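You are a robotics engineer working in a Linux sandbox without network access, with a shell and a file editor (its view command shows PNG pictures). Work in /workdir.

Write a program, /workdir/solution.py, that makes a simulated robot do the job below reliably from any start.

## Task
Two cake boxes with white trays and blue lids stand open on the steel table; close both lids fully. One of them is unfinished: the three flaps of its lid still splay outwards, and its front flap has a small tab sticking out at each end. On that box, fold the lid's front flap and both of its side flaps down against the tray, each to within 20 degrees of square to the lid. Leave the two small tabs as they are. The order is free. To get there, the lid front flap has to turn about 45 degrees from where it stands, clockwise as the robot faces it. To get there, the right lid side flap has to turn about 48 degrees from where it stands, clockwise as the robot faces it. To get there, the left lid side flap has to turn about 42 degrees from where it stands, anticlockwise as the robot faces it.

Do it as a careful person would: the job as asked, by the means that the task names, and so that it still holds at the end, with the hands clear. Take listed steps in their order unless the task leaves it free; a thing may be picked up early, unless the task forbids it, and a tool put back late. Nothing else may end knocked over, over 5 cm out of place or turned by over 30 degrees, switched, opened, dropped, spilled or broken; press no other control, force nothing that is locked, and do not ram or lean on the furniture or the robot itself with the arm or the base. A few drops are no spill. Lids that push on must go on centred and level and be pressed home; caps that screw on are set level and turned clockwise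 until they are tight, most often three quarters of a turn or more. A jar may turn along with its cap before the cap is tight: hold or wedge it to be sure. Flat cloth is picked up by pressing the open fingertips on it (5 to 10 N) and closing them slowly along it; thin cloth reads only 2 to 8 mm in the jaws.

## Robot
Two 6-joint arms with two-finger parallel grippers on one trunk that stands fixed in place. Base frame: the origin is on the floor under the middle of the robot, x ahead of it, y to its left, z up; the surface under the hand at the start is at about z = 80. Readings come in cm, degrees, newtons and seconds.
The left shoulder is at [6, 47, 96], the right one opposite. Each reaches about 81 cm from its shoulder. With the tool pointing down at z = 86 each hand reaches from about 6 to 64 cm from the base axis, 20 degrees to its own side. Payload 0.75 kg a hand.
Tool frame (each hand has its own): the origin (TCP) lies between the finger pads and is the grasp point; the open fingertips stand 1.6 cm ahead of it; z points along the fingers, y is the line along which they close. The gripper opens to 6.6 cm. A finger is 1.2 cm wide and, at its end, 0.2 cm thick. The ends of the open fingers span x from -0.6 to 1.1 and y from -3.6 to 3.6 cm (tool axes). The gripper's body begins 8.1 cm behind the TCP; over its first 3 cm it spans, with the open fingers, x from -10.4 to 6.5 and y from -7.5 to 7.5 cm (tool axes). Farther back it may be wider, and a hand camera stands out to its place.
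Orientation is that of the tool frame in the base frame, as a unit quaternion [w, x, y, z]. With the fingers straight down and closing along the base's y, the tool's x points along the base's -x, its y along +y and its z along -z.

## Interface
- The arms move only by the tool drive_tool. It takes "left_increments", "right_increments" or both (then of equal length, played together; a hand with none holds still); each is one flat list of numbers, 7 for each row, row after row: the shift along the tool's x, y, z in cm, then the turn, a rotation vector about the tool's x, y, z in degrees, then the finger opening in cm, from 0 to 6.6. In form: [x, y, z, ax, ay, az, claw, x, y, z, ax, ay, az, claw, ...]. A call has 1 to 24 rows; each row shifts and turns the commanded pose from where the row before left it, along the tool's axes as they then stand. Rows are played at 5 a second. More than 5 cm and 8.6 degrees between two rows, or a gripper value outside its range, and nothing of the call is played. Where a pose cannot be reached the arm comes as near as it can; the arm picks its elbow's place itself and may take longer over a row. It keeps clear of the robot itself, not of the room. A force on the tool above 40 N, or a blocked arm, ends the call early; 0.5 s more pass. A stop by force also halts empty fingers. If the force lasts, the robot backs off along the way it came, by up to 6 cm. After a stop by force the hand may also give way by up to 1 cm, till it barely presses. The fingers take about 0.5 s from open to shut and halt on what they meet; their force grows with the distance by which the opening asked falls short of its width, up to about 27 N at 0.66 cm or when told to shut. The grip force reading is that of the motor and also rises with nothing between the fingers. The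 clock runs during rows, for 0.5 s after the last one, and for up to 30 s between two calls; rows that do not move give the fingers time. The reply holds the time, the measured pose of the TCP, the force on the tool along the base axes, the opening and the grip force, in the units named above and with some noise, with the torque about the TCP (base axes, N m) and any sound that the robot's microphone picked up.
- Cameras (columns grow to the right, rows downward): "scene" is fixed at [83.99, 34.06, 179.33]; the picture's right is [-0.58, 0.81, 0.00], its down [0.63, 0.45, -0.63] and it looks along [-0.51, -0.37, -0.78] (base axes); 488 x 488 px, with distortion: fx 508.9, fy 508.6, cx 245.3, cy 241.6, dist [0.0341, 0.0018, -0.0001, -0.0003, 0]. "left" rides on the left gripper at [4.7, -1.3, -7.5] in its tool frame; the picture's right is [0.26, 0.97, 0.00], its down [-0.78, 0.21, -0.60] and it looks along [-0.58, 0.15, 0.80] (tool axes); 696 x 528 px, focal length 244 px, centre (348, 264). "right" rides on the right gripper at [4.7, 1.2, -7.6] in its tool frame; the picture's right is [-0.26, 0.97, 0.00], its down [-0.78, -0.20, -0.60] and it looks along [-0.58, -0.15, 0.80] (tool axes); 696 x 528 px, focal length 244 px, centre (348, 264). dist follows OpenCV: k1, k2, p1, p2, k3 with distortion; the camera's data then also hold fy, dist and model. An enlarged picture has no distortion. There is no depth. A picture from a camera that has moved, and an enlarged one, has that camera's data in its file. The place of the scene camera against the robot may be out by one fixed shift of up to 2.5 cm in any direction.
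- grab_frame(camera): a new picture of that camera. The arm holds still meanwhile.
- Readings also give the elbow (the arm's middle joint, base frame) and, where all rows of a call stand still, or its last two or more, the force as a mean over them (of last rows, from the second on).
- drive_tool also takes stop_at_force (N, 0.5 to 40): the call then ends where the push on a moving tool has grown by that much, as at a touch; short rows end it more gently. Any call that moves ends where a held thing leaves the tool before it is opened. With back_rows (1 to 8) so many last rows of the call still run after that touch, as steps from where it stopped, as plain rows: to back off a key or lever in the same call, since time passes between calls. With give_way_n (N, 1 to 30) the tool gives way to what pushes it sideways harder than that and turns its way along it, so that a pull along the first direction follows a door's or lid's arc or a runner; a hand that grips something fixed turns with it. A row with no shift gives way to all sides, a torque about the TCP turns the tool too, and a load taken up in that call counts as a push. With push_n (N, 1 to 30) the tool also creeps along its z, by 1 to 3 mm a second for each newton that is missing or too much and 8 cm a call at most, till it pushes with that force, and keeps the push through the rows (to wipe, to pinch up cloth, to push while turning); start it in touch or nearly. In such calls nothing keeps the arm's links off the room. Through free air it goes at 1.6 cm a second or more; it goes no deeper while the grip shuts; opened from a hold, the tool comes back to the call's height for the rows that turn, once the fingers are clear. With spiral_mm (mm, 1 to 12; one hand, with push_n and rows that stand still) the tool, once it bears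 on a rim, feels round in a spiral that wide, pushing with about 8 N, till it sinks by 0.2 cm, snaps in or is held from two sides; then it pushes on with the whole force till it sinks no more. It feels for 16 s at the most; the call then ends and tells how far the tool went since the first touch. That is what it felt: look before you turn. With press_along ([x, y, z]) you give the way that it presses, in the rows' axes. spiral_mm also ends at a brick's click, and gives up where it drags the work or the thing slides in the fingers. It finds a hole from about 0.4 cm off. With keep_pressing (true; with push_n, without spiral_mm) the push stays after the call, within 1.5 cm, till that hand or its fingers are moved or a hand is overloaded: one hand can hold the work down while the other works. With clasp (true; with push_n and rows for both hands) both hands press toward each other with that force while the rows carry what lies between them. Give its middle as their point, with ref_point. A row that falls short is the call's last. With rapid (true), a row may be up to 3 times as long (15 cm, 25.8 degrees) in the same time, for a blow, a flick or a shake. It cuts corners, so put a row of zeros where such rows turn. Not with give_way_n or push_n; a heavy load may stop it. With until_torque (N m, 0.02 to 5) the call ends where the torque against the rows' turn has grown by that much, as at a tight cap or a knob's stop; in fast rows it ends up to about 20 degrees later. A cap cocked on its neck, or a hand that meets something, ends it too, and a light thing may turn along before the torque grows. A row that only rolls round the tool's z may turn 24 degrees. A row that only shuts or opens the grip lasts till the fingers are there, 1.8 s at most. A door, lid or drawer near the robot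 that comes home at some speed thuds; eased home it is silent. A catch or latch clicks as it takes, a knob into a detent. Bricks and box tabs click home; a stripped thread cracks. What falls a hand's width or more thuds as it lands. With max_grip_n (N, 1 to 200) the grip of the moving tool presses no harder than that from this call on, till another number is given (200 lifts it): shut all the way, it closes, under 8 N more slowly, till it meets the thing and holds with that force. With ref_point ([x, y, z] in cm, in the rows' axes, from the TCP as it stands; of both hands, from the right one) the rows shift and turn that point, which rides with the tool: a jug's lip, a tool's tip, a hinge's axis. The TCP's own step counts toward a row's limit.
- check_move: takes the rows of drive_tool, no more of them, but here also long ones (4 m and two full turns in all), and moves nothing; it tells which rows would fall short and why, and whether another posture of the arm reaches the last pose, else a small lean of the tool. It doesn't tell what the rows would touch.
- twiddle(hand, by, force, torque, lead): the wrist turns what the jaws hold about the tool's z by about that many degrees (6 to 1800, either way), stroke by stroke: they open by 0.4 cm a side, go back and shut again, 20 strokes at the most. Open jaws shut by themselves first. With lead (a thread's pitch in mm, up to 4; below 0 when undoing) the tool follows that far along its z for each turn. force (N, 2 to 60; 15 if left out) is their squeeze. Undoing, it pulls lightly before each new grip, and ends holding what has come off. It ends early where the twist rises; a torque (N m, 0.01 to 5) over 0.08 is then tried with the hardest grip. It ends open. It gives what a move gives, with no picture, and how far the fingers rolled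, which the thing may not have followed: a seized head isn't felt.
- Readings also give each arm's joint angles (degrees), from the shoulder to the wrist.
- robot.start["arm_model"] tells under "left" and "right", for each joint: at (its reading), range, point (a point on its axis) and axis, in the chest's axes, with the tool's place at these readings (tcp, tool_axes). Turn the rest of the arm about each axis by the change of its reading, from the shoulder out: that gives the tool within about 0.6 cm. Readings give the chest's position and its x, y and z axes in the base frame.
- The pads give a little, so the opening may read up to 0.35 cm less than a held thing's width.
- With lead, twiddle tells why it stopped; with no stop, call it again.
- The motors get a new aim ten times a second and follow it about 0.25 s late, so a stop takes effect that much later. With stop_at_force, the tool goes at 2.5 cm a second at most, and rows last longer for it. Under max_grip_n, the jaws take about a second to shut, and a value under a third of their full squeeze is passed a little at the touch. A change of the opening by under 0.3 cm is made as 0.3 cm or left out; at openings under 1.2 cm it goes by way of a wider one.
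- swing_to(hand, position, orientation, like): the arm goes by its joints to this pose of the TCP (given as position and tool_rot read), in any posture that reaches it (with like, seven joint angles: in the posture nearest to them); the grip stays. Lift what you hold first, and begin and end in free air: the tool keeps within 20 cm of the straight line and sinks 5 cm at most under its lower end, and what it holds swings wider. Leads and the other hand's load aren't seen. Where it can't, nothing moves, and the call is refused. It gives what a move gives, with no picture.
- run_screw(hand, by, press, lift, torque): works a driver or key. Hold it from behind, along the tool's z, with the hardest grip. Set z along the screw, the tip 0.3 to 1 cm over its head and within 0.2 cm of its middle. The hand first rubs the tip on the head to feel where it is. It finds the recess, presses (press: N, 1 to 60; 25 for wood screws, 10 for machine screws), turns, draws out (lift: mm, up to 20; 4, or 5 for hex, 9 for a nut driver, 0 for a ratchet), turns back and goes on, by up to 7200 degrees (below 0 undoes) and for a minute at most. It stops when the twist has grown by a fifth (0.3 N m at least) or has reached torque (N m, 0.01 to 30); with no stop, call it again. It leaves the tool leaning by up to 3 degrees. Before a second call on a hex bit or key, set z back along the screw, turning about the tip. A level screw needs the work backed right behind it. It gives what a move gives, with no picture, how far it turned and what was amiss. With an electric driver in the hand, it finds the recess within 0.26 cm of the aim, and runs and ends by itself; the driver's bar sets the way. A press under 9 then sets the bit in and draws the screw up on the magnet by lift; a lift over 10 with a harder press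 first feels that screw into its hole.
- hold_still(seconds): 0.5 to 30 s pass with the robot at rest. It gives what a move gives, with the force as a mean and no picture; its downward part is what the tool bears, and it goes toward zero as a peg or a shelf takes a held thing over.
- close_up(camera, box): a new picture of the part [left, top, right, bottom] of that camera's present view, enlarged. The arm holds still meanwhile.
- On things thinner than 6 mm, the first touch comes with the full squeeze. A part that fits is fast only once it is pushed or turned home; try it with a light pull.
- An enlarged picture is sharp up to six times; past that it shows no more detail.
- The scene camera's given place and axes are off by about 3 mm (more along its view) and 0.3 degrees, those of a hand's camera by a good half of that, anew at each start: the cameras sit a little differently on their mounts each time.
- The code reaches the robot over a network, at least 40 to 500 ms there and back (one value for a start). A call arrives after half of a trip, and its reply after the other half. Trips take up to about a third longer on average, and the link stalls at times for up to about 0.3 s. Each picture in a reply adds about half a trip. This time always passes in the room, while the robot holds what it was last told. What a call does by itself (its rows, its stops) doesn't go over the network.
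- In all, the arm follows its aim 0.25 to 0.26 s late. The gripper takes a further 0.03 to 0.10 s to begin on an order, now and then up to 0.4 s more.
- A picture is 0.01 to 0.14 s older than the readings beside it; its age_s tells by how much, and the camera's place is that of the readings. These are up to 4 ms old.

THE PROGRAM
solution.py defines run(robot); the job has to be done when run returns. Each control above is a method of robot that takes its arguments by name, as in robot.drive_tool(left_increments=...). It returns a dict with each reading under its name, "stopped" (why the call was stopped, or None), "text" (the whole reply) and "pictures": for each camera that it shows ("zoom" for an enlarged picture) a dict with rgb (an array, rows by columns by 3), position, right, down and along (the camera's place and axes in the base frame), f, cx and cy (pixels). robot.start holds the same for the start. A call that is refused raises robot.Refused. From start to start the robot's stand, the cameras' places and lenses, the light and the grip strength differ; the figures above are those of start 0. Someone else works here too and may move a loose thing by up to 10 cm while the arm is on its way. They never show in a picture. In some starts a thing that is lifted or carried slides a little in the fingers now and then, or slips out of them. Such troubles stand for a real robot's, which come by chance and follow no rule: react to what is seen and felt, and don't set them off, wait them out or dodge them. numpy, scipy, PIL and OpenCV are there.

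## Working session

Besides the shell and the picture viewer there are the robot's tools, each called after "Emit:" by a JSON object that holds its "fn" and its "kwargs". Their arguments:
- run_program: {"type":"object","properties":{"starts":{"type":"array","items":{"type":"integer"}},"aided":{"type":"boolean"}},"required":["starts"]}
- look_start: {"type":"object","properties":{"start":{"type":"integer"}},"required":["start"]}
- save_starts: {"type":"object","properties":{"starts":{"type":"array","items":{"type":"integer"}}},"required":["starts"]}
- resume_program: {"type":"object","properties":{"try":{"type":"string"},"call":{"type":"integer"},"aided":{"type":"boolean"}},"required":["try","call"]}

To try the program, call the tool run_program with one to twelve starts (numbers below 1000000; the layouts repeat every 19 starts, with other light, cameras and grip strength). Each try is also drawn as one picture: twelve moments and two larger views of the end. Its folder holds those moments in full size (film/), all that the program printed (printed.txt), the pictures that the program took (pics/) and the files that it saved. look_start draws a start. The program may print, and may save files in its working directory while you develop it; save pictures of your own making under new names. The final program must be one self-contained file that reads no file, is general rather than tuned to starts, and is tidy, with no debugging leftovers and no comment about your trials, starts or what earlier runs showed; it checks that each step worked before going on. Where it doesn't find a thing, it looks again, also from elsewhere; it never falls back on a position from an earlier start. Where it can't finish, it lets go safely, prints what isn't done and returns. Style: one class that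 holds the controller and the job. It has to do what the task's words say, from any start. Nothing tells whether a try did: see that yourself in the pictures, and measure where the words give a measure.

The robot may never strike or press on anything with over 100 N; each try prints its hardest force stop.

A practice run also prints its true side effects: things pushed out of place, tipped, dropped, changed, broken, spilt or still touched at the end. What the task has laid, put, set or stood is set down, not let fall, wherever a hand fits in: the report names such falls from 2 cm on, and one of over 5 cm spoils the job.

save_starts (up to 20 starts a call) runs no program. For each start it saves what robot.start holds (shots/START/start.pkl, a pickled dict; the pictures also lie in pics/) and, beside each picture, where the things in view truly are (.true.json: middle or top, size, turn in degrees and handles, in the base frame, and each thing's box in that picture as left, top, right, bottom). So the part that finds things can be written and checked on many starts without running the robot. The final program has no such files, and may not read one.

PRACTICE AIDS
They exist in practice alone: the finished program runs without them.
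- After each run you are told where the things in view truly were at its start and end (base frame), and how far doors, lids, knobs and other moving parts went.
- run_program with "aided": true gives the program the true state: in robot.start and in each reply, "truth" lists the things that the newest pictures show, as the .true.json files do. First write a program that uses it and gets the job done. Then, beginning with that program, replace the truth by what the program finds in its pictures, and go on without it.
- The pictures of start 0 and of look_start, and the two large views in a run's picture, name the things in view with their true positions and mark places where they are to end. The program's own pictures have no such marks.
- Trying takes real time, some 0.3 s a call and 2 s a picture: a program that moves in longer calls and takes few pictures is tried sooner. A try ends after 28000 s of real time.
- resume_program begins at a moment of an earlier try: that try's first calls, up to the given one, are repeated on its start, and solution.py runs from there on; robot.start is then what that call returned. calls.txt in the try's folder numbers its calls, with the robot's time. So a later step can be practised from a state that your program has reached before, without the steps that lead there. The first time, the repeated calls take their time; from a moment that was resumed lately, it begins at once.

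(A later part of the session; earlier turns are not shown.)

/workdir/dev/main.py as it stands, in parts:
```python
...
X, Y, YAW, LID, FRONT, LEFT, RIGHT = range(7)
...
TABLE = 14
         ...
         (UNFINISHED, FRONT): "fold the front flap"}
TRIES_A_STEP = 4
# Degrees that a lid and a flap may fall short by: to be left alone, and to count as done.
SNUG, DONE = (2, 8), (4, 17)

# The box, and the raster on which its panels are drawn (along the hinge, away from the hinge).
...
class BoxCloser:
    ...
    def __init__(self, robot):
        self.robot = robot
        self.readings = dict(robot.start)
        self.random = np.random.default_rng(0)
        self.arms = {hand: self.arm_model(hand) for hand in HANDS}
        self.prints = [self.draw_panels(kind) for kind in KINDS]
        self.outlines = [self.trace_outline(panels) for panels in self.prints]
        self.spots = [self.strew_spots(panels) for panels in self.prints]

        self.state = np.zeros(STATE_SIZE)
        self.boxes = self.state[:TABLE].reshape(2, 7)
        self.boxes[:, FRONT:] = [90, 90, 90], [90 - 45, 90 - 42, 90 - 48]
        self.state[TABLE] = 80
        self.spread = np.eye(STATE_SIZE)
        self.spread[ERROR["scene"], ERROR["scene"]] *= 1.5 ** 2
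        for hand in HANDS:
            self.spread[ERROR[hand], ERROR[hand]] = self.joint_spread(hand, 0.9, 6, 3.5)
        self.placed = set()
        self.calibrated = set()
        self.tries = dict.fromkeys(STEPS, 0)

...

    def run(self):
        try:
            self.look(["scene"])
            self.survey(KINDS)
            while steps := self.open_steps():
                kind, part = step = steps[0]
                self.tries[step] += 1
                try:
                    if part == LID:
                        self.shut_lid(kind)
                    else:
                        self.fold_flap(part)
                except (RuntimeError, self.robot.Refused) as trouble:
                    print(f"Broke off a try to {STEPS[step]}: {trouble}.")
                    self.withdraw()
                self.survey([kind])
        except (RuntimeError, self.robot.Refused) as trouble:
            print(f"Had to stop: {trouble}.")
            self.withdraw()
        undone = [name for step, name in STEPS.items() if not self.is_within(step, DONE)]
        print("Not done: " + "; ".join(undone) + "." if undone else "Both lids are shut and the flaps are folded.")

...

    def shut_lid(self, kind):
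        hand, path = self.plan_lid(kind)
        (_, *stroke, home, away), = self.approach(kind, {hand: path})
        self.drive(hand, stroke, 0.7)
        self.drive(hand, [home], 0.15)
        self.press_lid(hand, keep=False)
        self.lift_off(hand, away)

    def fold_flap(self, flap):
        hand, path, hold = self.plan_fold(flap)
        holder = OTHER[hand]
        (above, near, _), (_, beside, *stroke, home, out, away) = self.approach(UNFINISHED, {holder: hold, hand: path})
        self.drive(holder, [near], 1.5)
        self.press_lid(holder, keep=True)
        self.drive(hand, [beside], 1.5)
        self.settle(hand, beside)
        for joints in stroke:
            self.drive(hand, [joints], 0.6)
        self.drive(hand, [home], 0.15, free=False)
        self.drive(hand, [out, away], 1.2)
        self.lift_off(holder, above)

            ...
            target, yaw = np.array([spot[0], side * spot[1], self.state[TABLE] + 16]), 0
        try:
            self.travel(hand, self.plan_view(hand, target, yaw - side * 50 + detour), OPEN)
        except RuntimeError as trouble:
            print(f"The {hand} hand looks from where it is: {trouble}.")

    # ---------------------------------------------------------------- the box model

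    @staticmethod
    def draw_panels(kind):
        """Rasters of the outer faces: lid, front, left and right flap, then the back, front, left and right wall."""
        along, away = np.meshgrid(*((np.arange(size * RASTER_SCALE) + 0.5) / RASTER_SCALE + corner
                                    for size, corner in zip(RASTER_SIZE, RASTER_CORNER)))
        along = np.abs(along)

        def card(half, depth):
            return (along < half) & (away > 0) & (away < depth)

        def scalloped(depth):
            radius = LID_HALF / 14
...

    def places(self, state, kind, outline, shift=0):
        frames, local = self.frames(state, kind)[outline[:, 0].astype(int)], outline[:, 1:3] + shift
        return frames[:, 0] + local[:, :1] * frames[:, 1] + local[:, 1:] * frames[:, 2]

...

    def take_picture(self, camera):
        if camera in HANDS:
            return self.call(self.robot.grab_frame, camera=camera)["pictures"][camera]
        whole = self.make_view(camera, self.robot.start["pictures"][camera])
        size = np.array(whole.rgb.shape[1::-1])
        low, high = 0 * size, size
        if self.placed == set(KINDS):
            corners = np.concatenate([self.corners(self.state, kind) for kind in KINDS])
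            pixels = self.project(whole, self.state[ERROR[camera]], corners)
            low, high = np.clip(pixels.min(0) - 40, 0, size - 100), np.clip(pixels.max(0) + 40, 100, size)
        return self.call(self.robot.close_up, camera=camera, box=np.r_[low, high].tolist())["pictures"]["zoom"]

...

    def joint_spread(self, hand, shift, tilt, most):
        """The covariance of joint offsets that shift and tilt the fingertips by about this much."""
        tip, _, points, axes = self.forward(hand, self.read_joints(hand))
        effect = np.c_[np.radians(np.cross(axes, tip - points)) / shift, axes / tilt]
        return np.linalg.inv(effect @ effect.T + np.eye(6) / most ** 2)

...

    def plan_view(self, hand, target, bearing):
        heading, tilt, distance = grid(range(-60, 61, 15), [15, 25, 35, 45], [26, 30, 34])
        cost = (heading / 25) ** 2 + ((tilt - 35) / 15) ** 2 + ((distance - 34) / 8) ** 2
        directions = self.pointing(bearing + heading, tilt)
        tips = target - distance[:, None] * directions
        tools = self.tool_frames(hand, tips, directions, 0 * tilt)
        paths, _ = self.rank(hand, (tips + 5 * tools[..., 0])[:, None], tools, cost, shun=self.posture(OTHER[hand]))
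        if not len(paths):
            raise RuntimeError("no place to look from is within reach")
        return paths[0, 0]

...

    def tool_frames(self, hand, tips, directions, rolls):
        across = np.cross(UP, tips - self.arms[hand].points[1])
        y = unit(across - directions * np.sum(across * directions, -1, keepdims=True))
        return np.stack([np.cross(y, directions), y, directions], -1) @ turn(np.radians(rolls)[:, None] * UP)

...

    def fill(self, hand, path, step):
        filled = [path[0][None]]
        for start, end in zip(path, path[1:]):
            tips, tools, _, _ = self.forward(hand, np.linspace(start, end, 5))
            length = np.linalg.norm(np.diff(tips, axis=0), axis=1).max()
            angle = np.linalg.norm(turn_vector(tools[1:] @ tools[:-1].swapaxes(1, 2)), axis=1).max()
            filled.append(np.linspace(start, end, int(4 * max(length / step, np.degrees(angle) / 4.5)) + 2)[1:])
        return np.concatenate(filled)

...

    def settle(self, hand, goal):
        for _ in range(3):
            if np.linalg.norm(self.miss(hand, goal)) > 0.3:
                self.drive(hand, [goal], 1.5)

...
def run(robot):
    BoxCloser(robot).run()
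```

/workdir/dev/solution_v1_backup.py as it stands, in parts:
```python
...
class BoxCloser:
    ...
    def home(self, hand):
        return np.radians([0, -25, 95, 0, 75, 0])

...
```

Emit:
{"fn": "run_program", "kwargs": {"starts": [104,105,106,107,108], "aided": true}}

```text
start 104: the program ran to its end; ended at 257 s after 109 calls; force stops 0; side effects: none; picture: runs/016_start104/film.png
truly, at the start (base frame, cm): box lid middle [43.0, 19.0, 97.5], turned to 59.6 degrees (shut 0.0, open 110.0); lid middle [58.6, -13.0, 93.8], turned to 53.1 degrees (shut 90.0, open 0.0); lid front flap middle [47.2, -13.0, 99.1], turned to 45.0 degrees (shut 90.0, open 0.0); right lid side flap middle [57.2, -25.7, 92.0], turned to 42.0 degrees (shut 90.0, open 0.0); left lid side flap middle [57.1, -0.6, 91.8], turned to 48.0 degrees (shut 90.0, open 0.0); right lid tab middle [47.1, -26.1, 99.1], turned to 0.0 degrees (shut 90.0, open 0.0); left lid tab middle [47.1, 0.1, 99.1], turned to 0.0 degrees (shut 90.0, open 0.0); front wall flap middle [47.2, -13.0, 83.9], turned to 90.0 degrees (shut 90.0, open 0.0); cake box middle [41.0, 19.0, 84.0], turned -90.0 degrees; front right tab middle [50.6, -22.7, 83.9], turned to 90.0 degrees (shut 90.0, open 0.0); right wall flap middle [57.0, -22.8, 83.9], turned to 90.0 degrees (shut 90.0, open 0.0); left wall flap middle [57.0, -3.2, 83.9], turned to 90.0 degrees (shut 90.0, open 0.0); half folded box middle [57.0, -13.0, 80.0], turned -90.0 degrees
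truly, at the end (base frame, cm): box lid middle [38.7, 19.0, 86.1], turned to -0.0 degrees (shut 0.0, open 110.0); lid middle [56.9, -13.0, 87.9], turned to 89.8 degrees (shut 90.0, open 0.0); lid front flap middle [46.9, -12.9, 84.4], turned to 89.7 degrees (shut 90.0, open 0.0); right lid side flap middle [56.8, -23.3, 84.5], turned to 87.5 degrees (shut 90.0, open 0.0); left lid side flap middle [57.0, -3.0, 84.5], turned to 92.0 degrees (shut 90.0, open 0.0); left lid tab middle [47.1, 0.2, 84.4], turned to 0.1 degrees (shut 90.0, open 0.0); right lid tab middle [46.8, -26.0, 84.4], turned to 0.1 degrees (shut 90.0, open 0.0); cake box middle [41.0, 19.0, 84.0], turned -90.0 degrees; front wall flap middle [47.3, -12.9, 83.9], turned to 90.3 degrees (shut 90.0, open 0.0); left wall flap middle [57.2, -3.2, 83.9], turned to 90.0 degrees (shut 90.0, open 0.0); front right tab middle [58.3, 11.7, 80.0], turned to 0.0 degrees (shut 90.0, open 0.0); front right tab middle [58.4, 12.8, 80.1], turned to 0.0 degrees (shut 90.0, open 0.0); front wall flap middle [58.4, 25.9, 80.1], turned to 0.0 degrees (shut 90.0, open 0.0); back wall flap middle [66.9, -13.1, 84.0], turned to 90.6 degrees (shut 90.0, open 0.0)
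truly, parts that move: box lid turns from 0 (shut) to 110 (open) degrees: 59.6 at the start, -0 to 59.6 on the way, -0 at the end; lid turns from 90 (shut) to 0 (open) degrees: 53.1 at the start, 53.1 to 89.8 on the way, 89.8 at the end; lid front flap turns from 90 (shut) to 0 (open) degrees: 45 at the start, 45 to 89.7 on the way, 89.7 at the end; right lid side flap turns from 90 (shut) to 0 (open) degrees: 42 at the start, 42 to 87.5 on the way, 87.5 at the end; left lid side flap turns from 90 (shut) to 0 (open) degrees: 48 at the start, 48 to 92 on the way, 92 at the end; right lid tab turns from 90 (shut) to 0 (open) degrees: 0 at the start, 0 to 0.1 on the way, 0.1 at the end; left lid tab turns from 90 (shut) to 0 (open) degrees: 0 at the start, 0 to 0.1 on the way, 0.1 at the end; front wall flap turns from 90 (shut) to 0 (open) degrees: 90 at the start, 0 to 90.1 on the way, 0 at the end
MODE blind
first    t0 0 3 [] [-41.  -19.    0.  -59.6] [-56.9  13.    0.  -36.    0.    0.    0. ] | true 59.6 [ 56.9 -13.    0.   36.   45.   48.   42. ] [0.0, 0.0]
first    t21 2 4 [92 92] [-0.  -0.7 -0.3  0.3] [-0.4 -0.7 -0.4  0.4  0.5  0.3  0.4] | true 59.6 [ 56.9 -13.    0.   36.   45.   48.   42. ] [0.0, 0.0]
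prelidA  t54 1 2 [94] [ 0.3 -0.7 -0.2  0. ] [-0.1 -0.8 -0.4  0.3  0.6  0.   0.3]
lidA     t78 2 2 [90 95] [ 0.3 -0.7 -0.4  0.2] [-0.2 -0.8 -0.4  0.2  0.8 -1.2  1.1] | true -0.0 [ 56.9 -13.    0.   36.   45.   48.   42. ] [0.0, 0.0]
prelidB  t88 1 2 [97] [ 0.2 -0.9 -0.4  0.2] [-0.3 -0.8 -0.3  0.2  1.2 -1.1  0.2]
lidB     t112 2 2 [96 94] [ 0.2 -0.9 -0.5  0.3] [-0.2 -1.  -0.6  0.8 -0.6 -1.1  1. ] | true -0.0 [ 56.8 -13.1   0.   -0.4  45.   48.   42. ] [0.0, 0.0]
preleft  t129 1 2 [95 98] [ 0.1 -1.  -0.5  0.2] [-0.3 -1.  -0.6  0.5 -0.8 -0.7  0.3]
left     t161 2 2 [94 87] [ 0.1 -1.1 -0.7 -0. ] [-0.2 -1.1 -0.5  0.5 -1.1 -0.3  0.4] | true -0.0 [ 56.9 -13.    0.   -0.5  45.1  92.   42.1] [0.0, 0.0]
preright t176 1 2 [89 90] [ 0.1 -1.1 -0.7 -0. ] [-0.2 -1.1 -0.8  0.3 -0.3 -0.1  0.5]
right    t206 2 2 [93 87] [ 0.3 -1.1 -0.8 -0.1] [-0.1 -1.1 -0.6  0.6 -1.2 -0.3  0.1] | true -0.0 [ 57.  -13.1   0.   -0.6  45.1  92.   87.5] [0.1, 0.1]
prefront t223 1 2 [98 74] [ 0.3 -1.1 -0.8  0.1] [-0.2 -1.1 -0.5  0.6 -1.3 -0.5  0.1]
front    t255 2 2 [96 92] [ 0.3 -1.1 -0.9 -0. ] [-0.1 -1.2 -0.4  0.8  0.  -0.4  0.2] | true -0.0 [ 57.  -13.   -0.6  -0.7  89.7  92.   87.5] [0.1, 0.1]
Both lids are shut and the flaps are folded.
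max F 35.3 calls 77 t 255.9

start 105: the program ran to its end; ended at 281 s after 120 calls; force stops 0; side effects: none; picture: runs/016_start105/film.png
truly, at the start (base frame, cm): box lid middle [38.0, 24.0, 97.5], turned to 59.6 degrees (shut 0.0, open 110.0); lid middle [53.6, -8.0, 93.8], turned to 53.1 degrees (shut 90.0, open 0.0); lid front flap middle [42.2, -8.0, 99.1], turned to 45.0 degrees (shut 90.0, open 0.0); right lid side flap middle [52.2, -20.7, 92.0], turned to 42.0 degrees (shut 90.0, open 0.0); left lid side flap middle [52.1, 4.4, 91.8], turned to 48.0 degrees (shut 90.0, open 0.0); left lid tab middle [42.1, 5.1, 99.1], turned to 0.0 degrees (shut 90.0, open 0.0); right lid tab middle [42.1, -21.1, 99.1], turned to 0.0 degrees (shut 90.0, open 0.0); front wall flap middle [42.2, -8.0, 83.9], turned to 90.0 degrees (shut 90.0, open 0.0); cake box middle [36.0, 24.0, 84.0], turned -90.0 degrees; front right tab middle [45.6, -17.7, 83.9], turned to 90.0 degrees (shut 90.0, open 0.0); front left tab middle [45.6, 1.7, 83.9], turned to 90.0 degrees (shut 90.0, open 0.0); left wall flap middle [52.0, 1.8, 83.9], turned to 90.0 degrees (shut 90.0, open 0.0); right wall flap middle [52.0, -17.8, 83.9], turned to 90.0 degrees (shut 90.0, open 0.0); half folded box middle [52.0, -8.0, 80.0], turned -90.0 degrees; front right tab middle [53.3, 16.7, 80.0], turned to 0.0 degrees (shut 90.0, open 0.0); front right tab middle [53.4, 17.8, 80.1], turned to 0.0 degrees (shut 90.0, open 0.0)
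truly, at the end (base frame, cm): box lid middle [33.7, 24.0, 86.1], turned to -0.0 degrees (shut 0.0, open 110.0); lid middle [51.8, -8.2, 87.9], turned to 89.8 degrees (shut 90.0, open 0.0); lid front flap middle [41.6, -8.2, 84.4], turned to 85.1 degrees (shut 90.0, open 0.0); right lid side flap middle [51.9, -18.3, 84.5], turned to 90.5 degrees (shut 90.0, open 0.0); left lid side flap middle [51.8, 2.0, 84.5], turned to 88.2 degrees (shut 90.0, open 0.0); left lid tab middle [41.6, 4.9, 84.4], turned to 0.1 degrees (shut 90.0, open 0.0); right lid tab middle [41.7, -21.3, 84.4], turned to 0.1 degrees (shut 90.0, open 0.0); cake box middle [36.0, 24.0, 84.0], turned -90.0 degrees; left wall flap middle [52.0, 1.6, 83.9], turned to 90.0 degrees (shut 90.0, open 0.0); right wall flap middle [52.1, -18.0, 83.9], turned to 90.0 degrees (shut 90.0, open 0.0); front right tab middle [53.3, 16.7, 80.0], turned to 0.0 degrees (shut 90.0, open 0.0); front right tab middle [53.4, 17.8, 80.1], turned to 0.0 degrees (shut 90.0, open 0.0); front wall flap middle [53.4, 30.9, 80.1], turned to 0.0 degrees (shut 90.0, open 0.0); back wall flap middle [61.8, -8.2, 84.0], turned to 90.5 degrees (shut 90.0, open 0.0)
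truly, parts that move: box lid turns from 0 (shut) to 110 (open) degrees: 59.6 at the start, -0 to 59.6 on the way, -0 at the end; lid turns from 90 (shut) to 0 (open) degrees: 53.1 at the start, 53.1 to 89.9 on the way, 89.8 at the end; lid front flap turns from 90 (shut) to 0 (open) degrees: 45 at the start, 45 to 85.1 on the way, 85.1 at the end; right lid side flap turns from 90 (shut) to 0 (open) degrees: 42 at the start, 42 to 90.5 on the way, 90.5 at the end; left lid side flap turns from 90 (shut) to 0 (open) degrees: 48 at the start, 48 to 88.2 on the way, 88.2 at the end; left lid tab turns from 90 (shut) to 0 (open) degrees: 0 at the start, 0 to 0.1 on the way, 0.1 at the end; right lid tab turns from 90 (shut) to 0 (open) degrees: 0 at the start, 0 to 0.1 on the way, 0.1 at the end; front wall flap turns from 90 (shut) to 0 (open) degrees: 90 at the start, 0 to 90 on the way, 0 at the end
MODE blind
first    t0 0 3 [] [-36.  -24.    0.  -59.6] [-51.9   8.    0.  -36.    0.    0.    0. ] | true 59.6 [51.9 -8.   0.  36.  45.  48.  42. ] [0.0, 0.0]
first    t21 1 4 [93 97] [-36.  -24.    0.  -59.6] [-0.4 -0.1 -0.2 -0.   0.9 -0.7  0.4] | true 59.6 [51.9 -8.   0.  36.  45.  48.  42. ] [0.0, 0.0]
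first    t53 2 4 [97 97] [-0.4 -0.2 -0.2  0.1] [-0.6  0.1 -0.1  0.4  1.  -0.1  0.8] | true 59.6 [51.9 -8.   0.  36.  45.  48.  42. ] [0.0, 0.0]
prelidA  t74 1 2 [91] [-0.3 -0.1 -0.1  0.3] [-0.6  0.1 -0.1  0.5  1.1 -0.3  0.8]
lidA     t99 2 2 [93 93] [-0.4 -0.  -0.1  0.1] [-0.8  0.1 -0.2  0.2  1.1 -1.1  1.2] | true -0.0 [51.9 -8.   0.  36.  45.  48.  42. ] [0.0, 0.0]
prelidB  t108 1 2 [98] [-0.5 -0.1 -0.1  0.2] [-0.7  0.  -0.2  0.   1.3 -0.9  0.2]
lidB     t134 2 2 [96 92] [-0.4 -0.2 -0.3  0.2] [-0.7 -0.3 -0.2  0.8 -0.6 -0.9  1.1] | true -0.0 [51.8 -8.   0.  -0.4 45.  48.  42. ] [0.0, 0.0]
preleft  t152 2 2 [96 98] [-0.5 -0.4 -0.2  0.2] [-0.7 -0.2 -0.2  0.3 -0.6 -0.9  0.2]
left     t183 2 2 [95 91] [-0.7 -0.3 -0.3  0.3] [-0.8 -0.3  0.   0.5 -1.6 -0.7  0.6] | true -0.0 [51.7 -8.1  0.  -0.4 45.1 88.2 42.1] [0.0, 0.0]
preright t200 1 2 [94 97] [-0.7 -0.4 -0.2  0.3] [-0.7 -0.3 -0.1  0.4 -0.3 -0.5  0.5]
right    t229 2 2 [95 93] [-0.6 -0.3 -0.3  0.4] [-0.8 -0.2  0.   0.5 -1.5 -0.3  0.5] | true -0.0 [51.9 -8.3  0.  -0.4 45.1 88.2 90.5] [0.1, 0.1]
prefront t248 1 2 [87 90] [-0.6 -0.4  0.2 -0.1] [-0.7 -0.1  0.2  0.5 -1.6 -0.5  0.4]
front    t280 2 2 [95 94] [-0.5 -0.2 -0.2  0.1] [-0.6 -0.1  0.1  0.7 -0.5 -0.5  0.1] | true -0.0 [52.  -8.2  0.  -0.7 85.1 88.2 90.5] [0.1, 0.1]
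Both lids are shut and the flaps are folded.
max F 33.3 calls 85 t 280.1

start 106: the program ran to its end; ended at 329 s after 139 calls; force stops 0; side effects: half box was pushed out of place; picture: runs/016_start106/film.png
truly, at the start (base frame, cm): box lid middle [38.0, 29.0, 97.5], turned to 59.6 degrees (shut 0.0, open 110.0); lid middle [53.6, -3.0, 93.8], turned to 53.1 degrees (shut 90.0, open 0.0); lid front flap middle [42.2, -3.0, 99.1], turned to 45.0 degrees (shut 90.0, open 0.0); right lid side flap middle [52.2, -15.7, 92.0], turned to 42.0 degrees (shut 90.0, open 0.0); left lid side flap middle [52.1, 9.4, 91.8], turned to 48.0 degrees (shut 90.0, open 0.0); right lid tab middle [42.1, -16.1, 99.1], turned to 0.0 degrees (shut 90.0, open 0.0); left lid tab middle [42.1, 10.1, 99.1], turned to 0.0 degrees (shut 90.0, open 0.0); front wall flap middle [42.2, -3.0, 83.9], turned to 90.0 degrees (shut 90.0, open 0.0); front right tab middle [45.6, -12.7, 83.9], turned to 90.0 degrees (shut 90.0, open 0.0); cake box middle [36.0, 29.0, 84.0], turned -90.0 degrees; right wall flap middle [52.0, -12.8, 83.9], turned to 90.0 degrees (shut 90.0, open 0.0); left wall flap middle [52.0, 6.8, 83.9], turned to 90.0 degrees (shut 90.0, open 0.0); half folded box middle [52.0, -3.0, 80.0], turned -90.0 degrees
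truly, at the end (base frame, cm): box lid middle [33.7, 29.0, 86.1], turned to -0.0 degrees (shut 0.0, open 110.0); lid middle [47.3, -8.6, 87.9], turned to 89.8 degrees (shut 90.0, open 0.0); lid front flap middle [37.2, -8.6, 84.4], turned to 87.7 degrees (shut 90.0, open 0.0); right lid side flap middle [47.3, -18.6, 84.5], turned to 92.0 degrees (shut 90.0, open 0.0); left lid side flap middle [47.3, 1.4, 84.5], turned to 91.4 degrees (shut 90.0, open 0.0); right lid tab middle [37.3, -21.7, 84.4], turned to 0.1 degrees (shut 90.0, open 0.0); left lid tab middle [37.2, 4.5, 84.4], turned to 0.1 degrees (shut 90.0, open 0.0); right wall flap middle [47.6, -18.4, 83.9], turned to 90.0 degrees (shut 90.0, open 0.0); left wall flap middle [47.5, 1.2, 83.9], turned to 90.0 degrees (shut 90.0, open 0.0); cake box middle [36.0, 29.0, 84.0], turned -90.0 degrees; front right tab middle [53.3, 21.7, 80.0], turned to 0.0 degrees (shut 90.0, open 0.0); front right tab middle [53.4, 22.8, 80.1], turned to 0.0 degrees (shut 90.0, open 0.0); back wall flap middle [57.3, -8.6, 84.0], turned to 90.5 degrees (shut 90.0, open 0.0)
truly, parts that move: box lid turns from 0 (shut) to 110 (open) degrees: 59.6 at the start, -0 to 59.6 on the way, -0 at the end; lid turns from 90 (shut) to 0 (open) degrees: 53.1 at the start, 53.1 to 89.8 on the way, 89.8 at the end; lid front flap turns from 90 (shut) to 0 (open) degrees: 45 at the start, 45 to 87.7 on the way, 87.7 at the end; right lid side flap turns from 90 (shut) to 0 (open) degrees: 42 at the start, 42 to 92 on the way, 92 at the end; left lid side flap turns from 90 (shut) to 0 (open) degrees: 48 at the start, 48 to 91.4 on the way, 91.4 at the end; right lid tab turns from 90 (shut) to 0 (open) degrees: 0 at the start, 0 to 0.1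 on the way, 0.1 at the end; left lid tab turns from 90 (shut) to 0 (open) degrees: 0 at the start, 0 to 0.1 on the way, 0.1 at the end; front wall flap turns from 90 (shut) to 0 (open) degrees: 90 at the start, 0 to 90.1 on the way, 0 at the end
MODE (-5, -6, 4)
first    t0 2 2 [88] [-0.8 -1.   0.5  0.4] [-0.5 -0.6  0.5  0.5  0.1 -0.4 -0.9] | true 59.6 [51.9 -3.   0.  36.  45.  48.  42. ] [0.0, 0.0]
first    t27 2 1 [87 74 97] [-0.5 -0.2  0.5  0.4] [-0.3  0.2  0.5  0.4  0.9 -0.3 -0.8] | true 59.6 [51.9 -3.   0.  36.  45.  48.  42. ] [0.0, 0.0]
prelidA  t38 2 1 [84 96] [ 0.8 -0.1  0.7  0.4] [ 1.   0.3  0.6  0.4  0.4 -0.5 -0.8]
lidA     t64 2 1 [89 93 94] [ 1.  -0.1  0.7  0.3] [ 1.2  0.3  0.6  0.2  0.9  0.  -0.8] | true -0.0 [51.9 -3.   0.  36.  45.  48.  42. ] [0.0, 0.0]
prelidB  t72 2 1 [95 96] [ 0.5 -0.3  0.6  0. ] [ 0.8  0.   0.6 -0.1  1.1  0.1 -0.6]
lidB     t100 2 1 [94 97 89] [ 0.4 -0.4  0.6 -0.3] [ 0.8  0.   0.6  0.5 -0.4 -1.6 -0.6] | true -0.0 [51.9 -3.   0.  -0.4 45.  48.  42. ] [0.0, 0.0]
predrag  t109 2 1 [93 86] [ 0.3 -0.5  0.7 -0.5] [ 0.6 -0.1  0.7  0.1 -0.2 -0.7 -0.7]
preleft  t145 2 2 [91 94 82] [ 0.4 -0.5  0.8 -0.4] [ 0.8 -0.3  1.   0.4  0.4  5.6 -1.7]
Broke off a try to fold the left side flap: the box has been moved.
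left     t169 2 1 [90 93 69] [ 0.5 -0.6  0.7 -0.4] [ 0.9 -0.2  0.5  0.7 -0.1 -2.6 -2.7] | true -0.0 [47.4 -8.5 -0.6 -0.4 45.1 48.1 42.1] [0.0, 0.0]
preleft  t188 2 1 [96 92 89] [ 0.4 -0.6  0.6 -0.5] [ 0.8 -0.4  0.5  0.2 -0.2 -2.3 -0.7]
left     t221 2 1 [91 90 76] [ 0.4 -0.6  0.8 -0.4] [ 0.8 -0.1  0.2  0.6 -0.1 -0.  -2.9] | true -0.0 [47.4 -8.6  0.  -0.5 45.1 91.4 42.1] [0.1, 0.1]
preright t239 2 1 [93 97 91] [ 0.4 -0.6  0.8 -0.4] [ 0.7 -0.3  0.3 -0.1 -0.1 -0.4 -2.6]
right    t274 2 1 [94 92 77] [ 0.4 -0.7  0.7 -0.4] [ 0.8 -0.2  0.5  0.7  0.1 -0.1 -0.3] | true -0.0 [47.4 -8.6  0.  -0.5 45.2 91.4 92. ] [0.1, 0.1]
prefront t293 2 1 [95 94 95] [ 0.4 -0.7  0.7 -0.3] [ 0.8 -0.3  0.7  0.3  0.3 -0.2 -0.2]
front    t326 2 1 [92 92 88] [ 0.4 -0.7  0.7 -0.4] [ 0.7 -0.3  0.7  0.8  0.1 -0.2  0.2] | true -0.0 [47.5 -8.6  0.  -0.7 87.7 91.4 92. ] [0.1, 0.1]
Both lids are shut and the flaps are folded.
max F 31.3 calls 99 t 326.3

start 107: the program ran to its end; ended at 275 s after 137 calls; force stops 0; side effects: half box was pushed out of place; picture: runs/016_start107/film.png
truly, at the start (base frame, cm): box lid middle [38.0, 24.0, 97.5], turned to 59.6 degrees (shut 0.0, open 110.0); lid middle [53.6, -8.0, 93.8], turned to 53.1 degrees (shut 90.0, open 0.0); lid front flap middle [42.2, -8.0, 99.1], turned to 45.0 degrees (shut 90.0, open 0.0); right lid side flap middle [52.2, -20.7, 92.0], turned to 42.0 degrees (shut 90.0, open 0.0); left lid side flap middle [52.1, 4.4, 91.8], turned to 48.0 degrees (shut 90.0, open 0.0); left lid tab middle [42.1, 5.1, 99.1], turned to 0.0 degrees (shut 90.0, open 0.0); right lid tab middle [42.1, -21.1, 99.1], turned to 0.0 degrees (shut 90.0, open 0.0); front wall flap middle [42.2, -8.0, 83.9], turned to 90.0 degrees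 (shut 90.0, open 0.0); cake box middle [36.0, 24.0, 84.0], turned -90.0 degrees; front right tab middle [45.6, -17.7, 83.9], turned to 90.0 degrees (shut 90.0, open 0.0); front left tab middle [45.6, 1.7, 83.9], turned to 90.0 degrees (shut 90.0, open 0.0); right wall flap middle [52.0, -17.8, 83.9], turned to 90.0 degrees (shut 90.0, open 0.0); left wall flap middle [52.0, 1.8, 83.9], turned to 90.0 degrees (shut 90.0, open 0.0); half folded box middle [52.0, -8.0, 80.0], turned -90.0 degrees; front right tab middle [53.3, 16.7, 80.0], turned to 0.0 degrees (shut 90.0, open 0.0); front right tab middle [53.4, 17.8, 80.1], turned to 0.0 degrees (shut 90.0, open 0.0)
truly, at the end (base frame, cm): box lid middle [33.7, 24.0, 86.1], turned to -0.0 degrees (shut 0.0, open 110.0); lid middle [51.6, -15.4, 87.9], turned to 89.8 degrees (shut 90.0, open 0.0); lid front flap middle [41.4, -15.6, 84.4], turned to 85.7 degrees (shut 90.0, open 0.0); right lid side flap middle [51.7, -25.4, 84.5], turned to 91.9 degrees (shut 90.0, open 0.0); left lid side flap middle [51.5, -5.3, 84.5], turned to 89.2 degrees (shut 90.0, open 0.0); right lid tab middle [41.6, -28.6, 84.4], turned to 0.1 degrees (shut 90.0, open 0.0); left lid tab middle [41.3, -2.5, 84.4], turned to 0.1 degrees (shut 90.0, open 0.0); left wall flap middle [51.7, -5.6, 83.9], turned to 90.0 degrees (shut 90.0, open 0.0); right wall flap middle [52.0, -25.2, 83.9], turned to 90.0 degrees (shut 90.0, open 0.0); cake box middle [36.0, 24.0, 84.0], turned -90.0 degrees; front right tab middle [53.3, 16.7, 80.0], turned to 0.0 degrees (shut 90.0, open 0.0); front right tab middle [53.4, 17.8, 80.1], turned to 0.0 degrees (shut 90.0, open 0.0); back wall flap middle [61.6, -15.3, 84.0], turned to 90.5 degrees (shut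 90.0, open 0.0)
truly, parts that move: box lid turns from 0 (shut) to 110 (open) degrees: 59.6 at the start, -0 to 59.6 on the way, -0 at the end; lid turns from 90 (shut) to 0 (open) degrees: 53.1 at the start, 53.1 to 89.8 on the way, 89.8 at the end; lid front flap turns from 90 (shut) to 0 (open) degrees: 45 at the start, 45 to 85.7 on the way, 85.7 at the end; right lid side flap turns from 90 (shut) to 0 (open) degrees: 42 at the start, 42 to 91.9 on the way, 91.9 at the end; left lid side flap turns from 90 (shut) to 0 (open) degrees: 48 at the start, 48 to 89.2 on the way, 89.2 at the end; left lid tab turns from 90 (shut) to 0 (open) degrees: 0 at the start, 0 to 0.1 on the way, 0.1 at the end; right lid tab turns from 90 (shut) to 0 (open) degrees: 0 at the start, 0 to 0.1 on the way, 0.1 at the end; front wall flap turns from 90 (shut) to 0 (open) degrees: 90 at the start, 0 to 90 on the way, 0 at the end
MODE (0, -8, -4)
first    t0 2 2 [92] [0.5 0.4 0.1 0.1] [0.5 0.8 0.1 0.3 0.4 0.5 0.3] | true 59.6 [51.9 -8.   0.  36.  45.  48.  42. ] [0.0, 0.0]
first    t25 2 1 [90 96 93] [-0.4  0.2  0.1  0.1] [-0.4  0.5  0.1  0.1  0.9 -0.2  0.5] | true 59.6 [51.9 -8.   0.  36.  45.  48.  42. ] [0.0, 0.0]
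prelidA  t34 2 1 [89 95] [-0.1  0.1  0.   0.1] [-0.1  0.4  0.1  0.1  0.6 -0.5  0.4]
lidA     t58 2 1 [90 93 94] [ 0.   0.1  0.2 -0.1] [-0.   0.4  0.2 -0.   0.7 -0.2  0.3] | true -0.0 [51.9 -8.   0.  36.  45.  48.  42. ] [0.0, 0.0]
prelidB  t65 2 1 [94 99] [-0.4 -0.2  0.1 -0.4] [-0.4  0.1  0.1 -0.3  0.7  0.1  0.3]
lidB     t89 2 1 [96 97 91] [-0.5 -0.3  0.1 -0.5] [-0.4  0.   0.2 -0.  -0.7 -1.3  0.1] | true -0.0 [51.8 -8.1  0.  -0.4 45.  48.  42. ] [0.0, 0.0]
predrag  t97 2 1 [94 98] [-0.6 -0.4  0.2 -0.9] [-0.6 -0.   0.2 -0.2  0.1 -1.2  0.3]
preleft  t125 2 2 [91 90 88] [-0.6 -0.4  0.1 -0.5] [-0.6 -0.1  0.4  0.2  0.9 -0.5 -1.9]
Broke off a try to fold the left side flap: the box has been moved.
left     t146 2 1 [92 94 91] [-0.6 -0.4  0.  -0.7] [-0.6 -0.1  0.3  0.1 -1.1 -2.6 -2.3] | true -0.0 [ 51.7 -15.2   0.6  -0.6  45.   48.   42.1] [0.0, 0.0]
preleft  t162 2 1 [95 84 92] [-0.7 -0.4  0.1 -0.8] [-0.7 -0.2  0.5  0.2 -0.3 -1.8 -1.3]
left     t191 2 1 [92 94 92] [-0.7 -0.4  0.1 -0.7] [-0.7 -0.1 -0.2  0.1 -1.1 -0.8 -2. ] | true -0.0 [ 51.7 -15.3   1.1  -0.6  45.1  89.2  42.1] [0.0, 0.0]
preright t204 2 1 [92 97 92] [-0.7 -0.4  0.1 -0.6] [-0.8 -0.1 -0.4 -0.1 -0.5 -0.5 -1.9]
right    t232 2 1 [93 96 90] [-0.7 -0.4  0.1 -0.6] [-0.7  0.  -0.1  0.2 -0.6  0.1 -0.8] | true -0.0 [ 51.8 -15.4   1.1  -0.6  45.2  89.2  91.9] [0.1, 0.1]
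prefront t246 2 1 [95 95 79] [-0.8 -0.4  0.2 -0.7] [-0.7 -0.1 -0.1  0.2 -0.   0.1 -0.9]
front    t273 2 1 [90 95 92] [-0.8 -0.4  0.  -0.7] [-0.7 -0.1  0.3  0.4 -0.1 -0.1 -1.2] | true -0.0 [ 51.8 -15.4   0.6  -0.7  85.7  89.2  91.9] [0.1, 0.1]
Both lids are shut and the flaps are folded.
max F 32.1 calls 97 t 273.9

start 108: the program ran to its end; ended at 291 s after 138 calls; force stops 0; side effects: half box was pushed out of place; picture: runs/016_start108/film.png
truly, at the start (base frame, cm): box lid middle [38.0, 29.0, 97.5], turned to 59.6 degrees (shut 0.0, open 110.0); lid middle [53.6, -3.0, 93.8], turned to 53.1 degrees (shut 90.0, open 0.0); lid front flap middle [42.2, -3.0, 99.1], turned to 45.0 degrees (shut 90.0, open 0.0); right lid side flap middle [52.2, -15.7, 92.0], turned to 42.0 degrees (shut 90.0, open 0.0); left lid side flap middle [52.1, 9.4, 91.8], turned to 48.0 degrees (shut 90.0, open 0.0); right lid tab middle [42.1, -16.1, 99.1], turned to 0.0 degrees (shut 90.0, open 0.0); left lid tab middle [42.1, 10.1, 99.1], turned to 0.0 degrees (shut 90.0, open 0.0); front wall flap middle [42.2, -3.0, 83.9], turned to 90.0 degrees (shut 90.0, open 0.0); front right tab middle [45.6, -12.7, 83.9], turned to 90.0 degrees (shut 90.0, open 0.0); cake box middle [36.0, 29.0, 84.0], turned -90.0 degrees; right wall flap middle [52.0, -12.8, 83.9], turned to 90.0 degrees (shut 90.0, open 0.0); left wall flap middle [52.0, 6.8, 83.9], turned to 90.0 degrees (shut 90.0, open 0.0); half folded box middle [52.0, -3.0, 80.0], turned -90.0 degrees; front right tab middle [53.3, 21.7, 80.0], turned to 0.0 degrees (shut 90.0, open 0.0); front right tab middle [53.4, 22.8, 80.1], turned to 0.0 degrees (shut 90.0, open 0.0)
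truly, at the end (base frame, cm): box lid middle [33.7, 29.0, 86.1], turned to -0.0 degrees (shut 0.0, open 110.0); lid middle [54.4, -7.8, 87.9], turned to 89.7 degrees (shut 90.0, open 0.0); lid front flap middle [44.4, -7.7, 84.4], turned to 88.0 degrees (shut 90.0, open 0.0); right lid side flap middle [54.4, -18.0, 84.5], turned to 88.3 degrees (shut 90.0, open 0.0); left lid side flap middle [54.4, 2.2, 84.5], turned to 92.0 degrees (shut 90.0, open 0.0); right lid tab middle [44.3, -20.8, 84.4], turned to 0.1 degrees (shut 90.0, open 0.0); left lid tab middle [44.4, 5.3, 84.4], turned to 0.1 degrees (shut 90.0, open 0.0); cake box middle [36.0, 29.0, 84.0], turned -90.0 degrees; left wall flap middle [54.7, 2.0, 83.9], turned to 90.0 degrees (shut 90.0, open 0.0); front right tab middle [53.3, 21.7, 80.0], turned to 0.0 degrees (shut 90.0, open 0.0); front right tab middle [53.4, 22.8, 80.1], turned to 0.0 degrees (shut 90.0, open 0.0); back wall flap middle [64.4, -7.8, 84.0], turned to 90.6 degrees (shut 90.0, open 0.0); front wall flap middle [53.4, 35.9, 80.1], turned to 0.0 degrees (shut 90.0, open 0.0)
truly, parts that move: box lid turns from 0 (shut) to 110 (open) degrees: 59.6 at the start, -0 to 59.6 on the way, -0 at the end; lid turns from 90 (shut) to 0 (open) degrees: 53.1 at the start, 53.1 to 89.8 on the way, 89.7 at the end; lid front flap turns from 90 (shut) to 0 (open) degrees: 45 at the start, 45 to 88 on the way, 88 at the end; right lid side flap turns from 90 (shut) to 0 (open) degrees: 42 at the start, 42 to 88.3 on the way, 88.3 at the end; left lid side flap turns from 90 (shut) to 0 (open) degrees: 48 at the start, 48 to 92 on the way, 92 at the end; right lid tab turns from 90 (shut) to 0 (open) degrees: 0 at the start, 0 to 0.1 on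 the way, 0.1 at the end; left lid tab turns from 90 (shut) to 0 (open) degrees: 0 at the start, 0 to 0.1 on the way, 0.1 at the end; front wall flap turns from 90 (shut) to 0 (open) degrees: 90 at the start, 0 to 90.1 on the way, 0 at the end
MODE (3, -5, 0)
first    t0 2 2 [96] [0.7 0.4 0.3 1.1] [ 0.8  0.5  0.2  0.1 -0.5 -1.3 -0.4] | true 59.6 [51.9 -3.   0.  36.  45.  48.  42. ] [0.0, 0.0]
first    t27 2 1 [95 97 95] [-0.4 -0.3  0.2  0.9] [-0.4 -0.2  0.1  0.6  0.5 -1.2 -0.1] | true 59.6 [51.9 -3.   0.  36.  45.  48.  42. ] [0.0, 0.0]
prelidA  t36 2 1 [95 96] [-0.1 -0.2  0.3  0.6] [-0.1 -0.1  0.1  0.5  0.2 -1.2 -0.3]
lidA     t59 2 1 [94 98 94] [ 0.1 -0.2  0.2  0.6] [ 0.1 -0.1  0.1  0.3  0.1 -1.1 -0.3] | true -0.0 [51.9 -3.   0.  36.  45.  48.  42. ] [0.0, 0.0]
prelidB  t66 2 1 [94 97] [-0.1 -0.3  0.1  0.4] [-0.  -0.2  0.1  0.4 -0.1 -1.2 -0.1]
lidB     t91 2 1 [95 96 93] [-0.1 -0.3  0.1  0.4] [-0.1 -0.3  0.2  0.3 -0.1 -1.5 -0.3] | true -0.0 [51.9 -3.   0.  -0.4 45.  48.  42. ] [0.0, 0.0]
predrag  t99 2 1 [92 95] [-0.1 -0.4  0.2  0.2] [-0.1 -0.3  0.3  0.6  0.2 -1.4  0.1]
preleft  t129 2 2 [75 92 92] [-0.1 -0.4  0.3  0.4] [-0.  -0.2  0.3  0.6 -0.1  4.4 -1.2]
Broke off a try to fold the left side flap: the box has been moved.
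left     t152 2 1 [94 92 91] [-0.2 -0.3  0.2  0.3] [-0.1 -0.3  0.3  0.5 -0.3 -1.8 -1.4] | true -0.0 [54.7 -7.7  0.  -0.6 45.1 48.1 42.1] [0.0, 0.0]
preleft  t169 2 1 [96 90 97] [-0.2 -0.3  0.3  0.2] [-0.1 -0.3  0.5  0.8  0.2 -1.6 -0.4]
left     t198 2 1 [92 92 91] [-0.2 -0.3  0.2  0.2] [-0.1 -0.2  0.4  0.5 -0.3 -0.8 -1.3] | true -0.0 [54.7 -7.7  0.  -0.6 45.1 92.  42.1] [0.0, 0.0]
preright t214 2 1 [88 91 96] [-0.3 -0.3  0.1  0.2] [-0.2 -0.3  0.4  0.5  0.  -0.8 -1.3]
right    t244 2 1 [89 93 92] [-0.3 -0.3  0.2  0.3] [-0.2 -0.3  0.3  0.5 -0.5 -0.8 -0.7] | true -0.0 [54.7 -7.7  0.  -0.6 45.2 92.  88.2] [0.1, 0.1]
prefront t260 2 1 [94 87 93] [-0.3 -0.3  0.1  0.3] [-0.2 -0.3  0.3  0.6 -0.1 -0.5 -0.8]
front    t289 2 1 [93 93 94] [-0.3 -0.3  0.1  0.4] [-0.2 -0.2 -0.1  0.5 -0.4 -0.9 -0.9] | true -0.0 [54.6 -7.8  0.  -0.6 88.  92.  88.3] [0.1, 0.1]
Both lids are shut and the flaps are folded.
max F 32.6 calls 98 t 289.9
```

```bash
cd /workdir; python3 - <<'E'
p='dev/main.py'; s=open(p).read()
def rep(a,b):
    global s
    assert s.count(a)==1,a
    s=s.replace(a,b)
rep('''TRIES_A_STEP = 4
''','''TRIES_A_STEP = 4
# First guesses from the task's words: the table's height, and the splay of the front, left and right flap.
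TABLE_HEIGHT, SPLAY = 80, np.array([45, 42, 48])
''')
rep('''        self.boxes[:, FRONT:] = [90, 90, 90], [90 - 45, 90 - 42, 90 - 48]
        self.state[TABLE] = 80
''','''        self.boxes[FINISHED, FRONT:] = 90
        self.boxes[UNFINISHED, FRONT:] = 90 - SPLAY
        self.state[TABLE] = TABLE_HEIGHT
''')
def doc(head,text):
    rep(head+'\n',head+'\n        """'+text+'"""\n')
doc('    def run(self):','Takes the open steps one by one; a fresh look after each tells whether it worked or is to be tried again.')
doc('    def shut_lid(self, kind):','Strokes a lid down round its hinge and presses it lightly home.')
doc('    def fold_flap(self, flap):','Strokes a flap down against the tray while the other hand bears on the lid.')
doc('    def take_picture(self, camera):',"A hand camera's whole picture, or the scene camera's, enlarged about the boxes once they are found.")
doc('    def plan_view(self, hand, target, bearing):',"A posture in which the hand's camera looks down at the target from about this bearing.")
doc('    def tool_frames(self, hand, tips, directions, rolls):',"Tool axes for these finger directions; at no roll the jaws close across the arm's plane.")
doc('    def fill(self, hand, path, step):','The joint path with postures put in between, at most step cm and a few degrees apart.')
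doc('    def settle(self, hand, goal):','Corrects the command until the soft joints have brought the fingertips to the goal.')
doc('    def joint_spread(self, hand, shift, tilt, most):','X'); s=s.replace('        """X"""\n','')
rep('''    @staticmethod
    def altered(state, kind, parts, values):
''','''    @staticmethod
    def altered(state, kind, parts, values):
        """A copy of the state with these values of one box replaced."""
''')
doc('    def places(self, state, kind, outline, shift=0):',"Where points that are given on a box's panels lie in the base frame.")
open(p,'w').write(s)
E
awk 'length>120{print FILENAME": "FNR": "length}' dev/main.py; python3 -m pyflakes dev/main.py 2>&1 | head; diff dev/main_c.py dev/main.py; grep -n -i -E "truth|open\(|pickle|debug|start [0-9]" dev/main.py; cp dev/main.py solution.py; python3 -c "import solution"; rm -rf __pycache__
```

```text
python3.13: No module named pyflakes
34a35,36
> # First guesses from the task's words: the table's height, and the splay of the front, left and right flap.
> TABLE_HEIGHT, SPLAY = 80, np.array([45, 42, 48])
95,96c97,99
<         self.boxes[:, FRONT:] = [90, 90, 90], [90 - 45, 90 - 42, 90 - 48]
<         self.state[TABLE] = 80
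---
>         self.boxes[FINISHED, FRONT:] = 90
>         self.boxes[UNFINISHED, FRONT:] = 90 - SPLAY
>         self.state[TABLE] = TABLE_HEIGHT
107a111
>         """Takes the open steps one by one; a fresh look after each tells whether it worked or is to be tried again."""
140a145
>         """Strokes a lid down round its hinge and presses it lightly home."""
148a154
>         """Strokes a flap down against the tray while the other hand bears on the lid."""
291a298
>         """Where points that are given on a box's panels lie in the base frame."""
296a304
>         """A copy of the state with these values of one box replaced."""
303a312
>         """A hand camera's whole picture, or the scene camera's, enlarged about the boxes once they are found."""
529c538
<             state=state, spread=np.linalg.inv(information), due=due, met=met,
---
>             state=state, spread=np.linalg.inv(information),
602a612
>         """A posture in which the hand's camera looks down at the target from about this bearing."""
619c629,630
<         states, tips = self.waypoints(kind, LID, side, radius, [(start, 4, 3), (start, 1.5, 0), *arc, (0, 0.5, 0), (0, 7, 0)])
---
>         stations = [(start, 4, 3), (start, 1.5, 0), *arc, (0, 0.5, 0), (0, 7, 0)]
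>         states, tips = self.waypoints(kind, LID, side, radius, stations)
646c657
<         place, lean, skew, roll = grid(places, [27, 33, 40], range(-30, 31, 10), range(-60, 61, 30))
---
>         place, lean, skew, roll = grid(places, [27, 33, 40, 50], range(-50, 51, 10), range(-60, 61, 30))
650c661,662
<         stations = [(start, 3, 6), (start, 2, 0), *arc, (90, 0.15 - 0.15 * self.tries[UNFINISHED, flap], 0), (90, 3, 0.5), (90, 5, 9)]
---
>         deeper = 0.15 * (self.tries[UNFINISHED, flap] - 1)
>         stations = [(start, 3, 6), (start, 2, 0), *arc, (90, -deeper, 0), (90, 3, 0.5), (90, 5, 9)]
660c672
<         side, radius, tilt, swing = grid([-8, -6, -3, 0, 3, 6, 8], [7, 10, 13, 16], range(10, 51, 10), [-30, 0, 30])
---
>         side, radius, tilt, swing = grid([-8, -6, -3, 0, 3, 6, 8], [7, 10, 13, 16], range(10, 71, 10), [-30, 0, 30])
685a698
>         """Tool axes for these finger directions; at no roll the jaws close across the arm's plane."""
699c712,713
<         cost = cost + 2 * np.maximum(0, 3 - room) + 0.05 * np.maximum(0, 50 - np.degrees(paths[..., 2]).min(1))
---
>         stretch = self.arms[hand].bend - np.degrees(paths[..., 2]).min(1)
>         cost = cost + 2 * np.maximum(0, 3 - room) + 0.05 * np.maximum(0, stretch)
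714c728,729
<         seed[..., 0] = arm.at[0] + (np.arctan2(wrist[..., 1], wrist[..., 0]) - np.arctan2(now[1], now[0])) * arm.axes[0, 2]
---
>         swing = np.arctan2(wrist[..., 1], wrist[..., 0]) - np.arctan2(now[1], now[0])
>         seed[..., 0] = arm.at[0] + swing * arm.axes[0, 2]
781c796,797
<             arm.aim = new_tip, new_tool = self.forward(hand, after + arm.sag + arm.sense * self.dead_band(hand, after))[:2]
---
>             command = after + arm.sag + arm.sense * self.dead_band(hand, after)
>             arm.aim = new_tip, new_tool = self.forward(hand, command)[:2]
791a808
>         """The joint path with postures put in between, at most step cm and a few degrees apart."""
805a823
>         """Sends the rows. A stretched arm reads its friction as force, so each stop asks for a more bent elbow."""
811a830
>                 arm.bend += 10
817a837
>         """Corrects the command until the soft joints have brought the fingertips to the goal."""
863c883
<             tool=tool, tip=chest + np.array(model["tcp"]) @ axes + TIP * tool[:, 2],
---
>             tool=tool, tip=chest + np.array(model["tcp"]) @ axes + TIP * tool[:, 2], bend=50,
```

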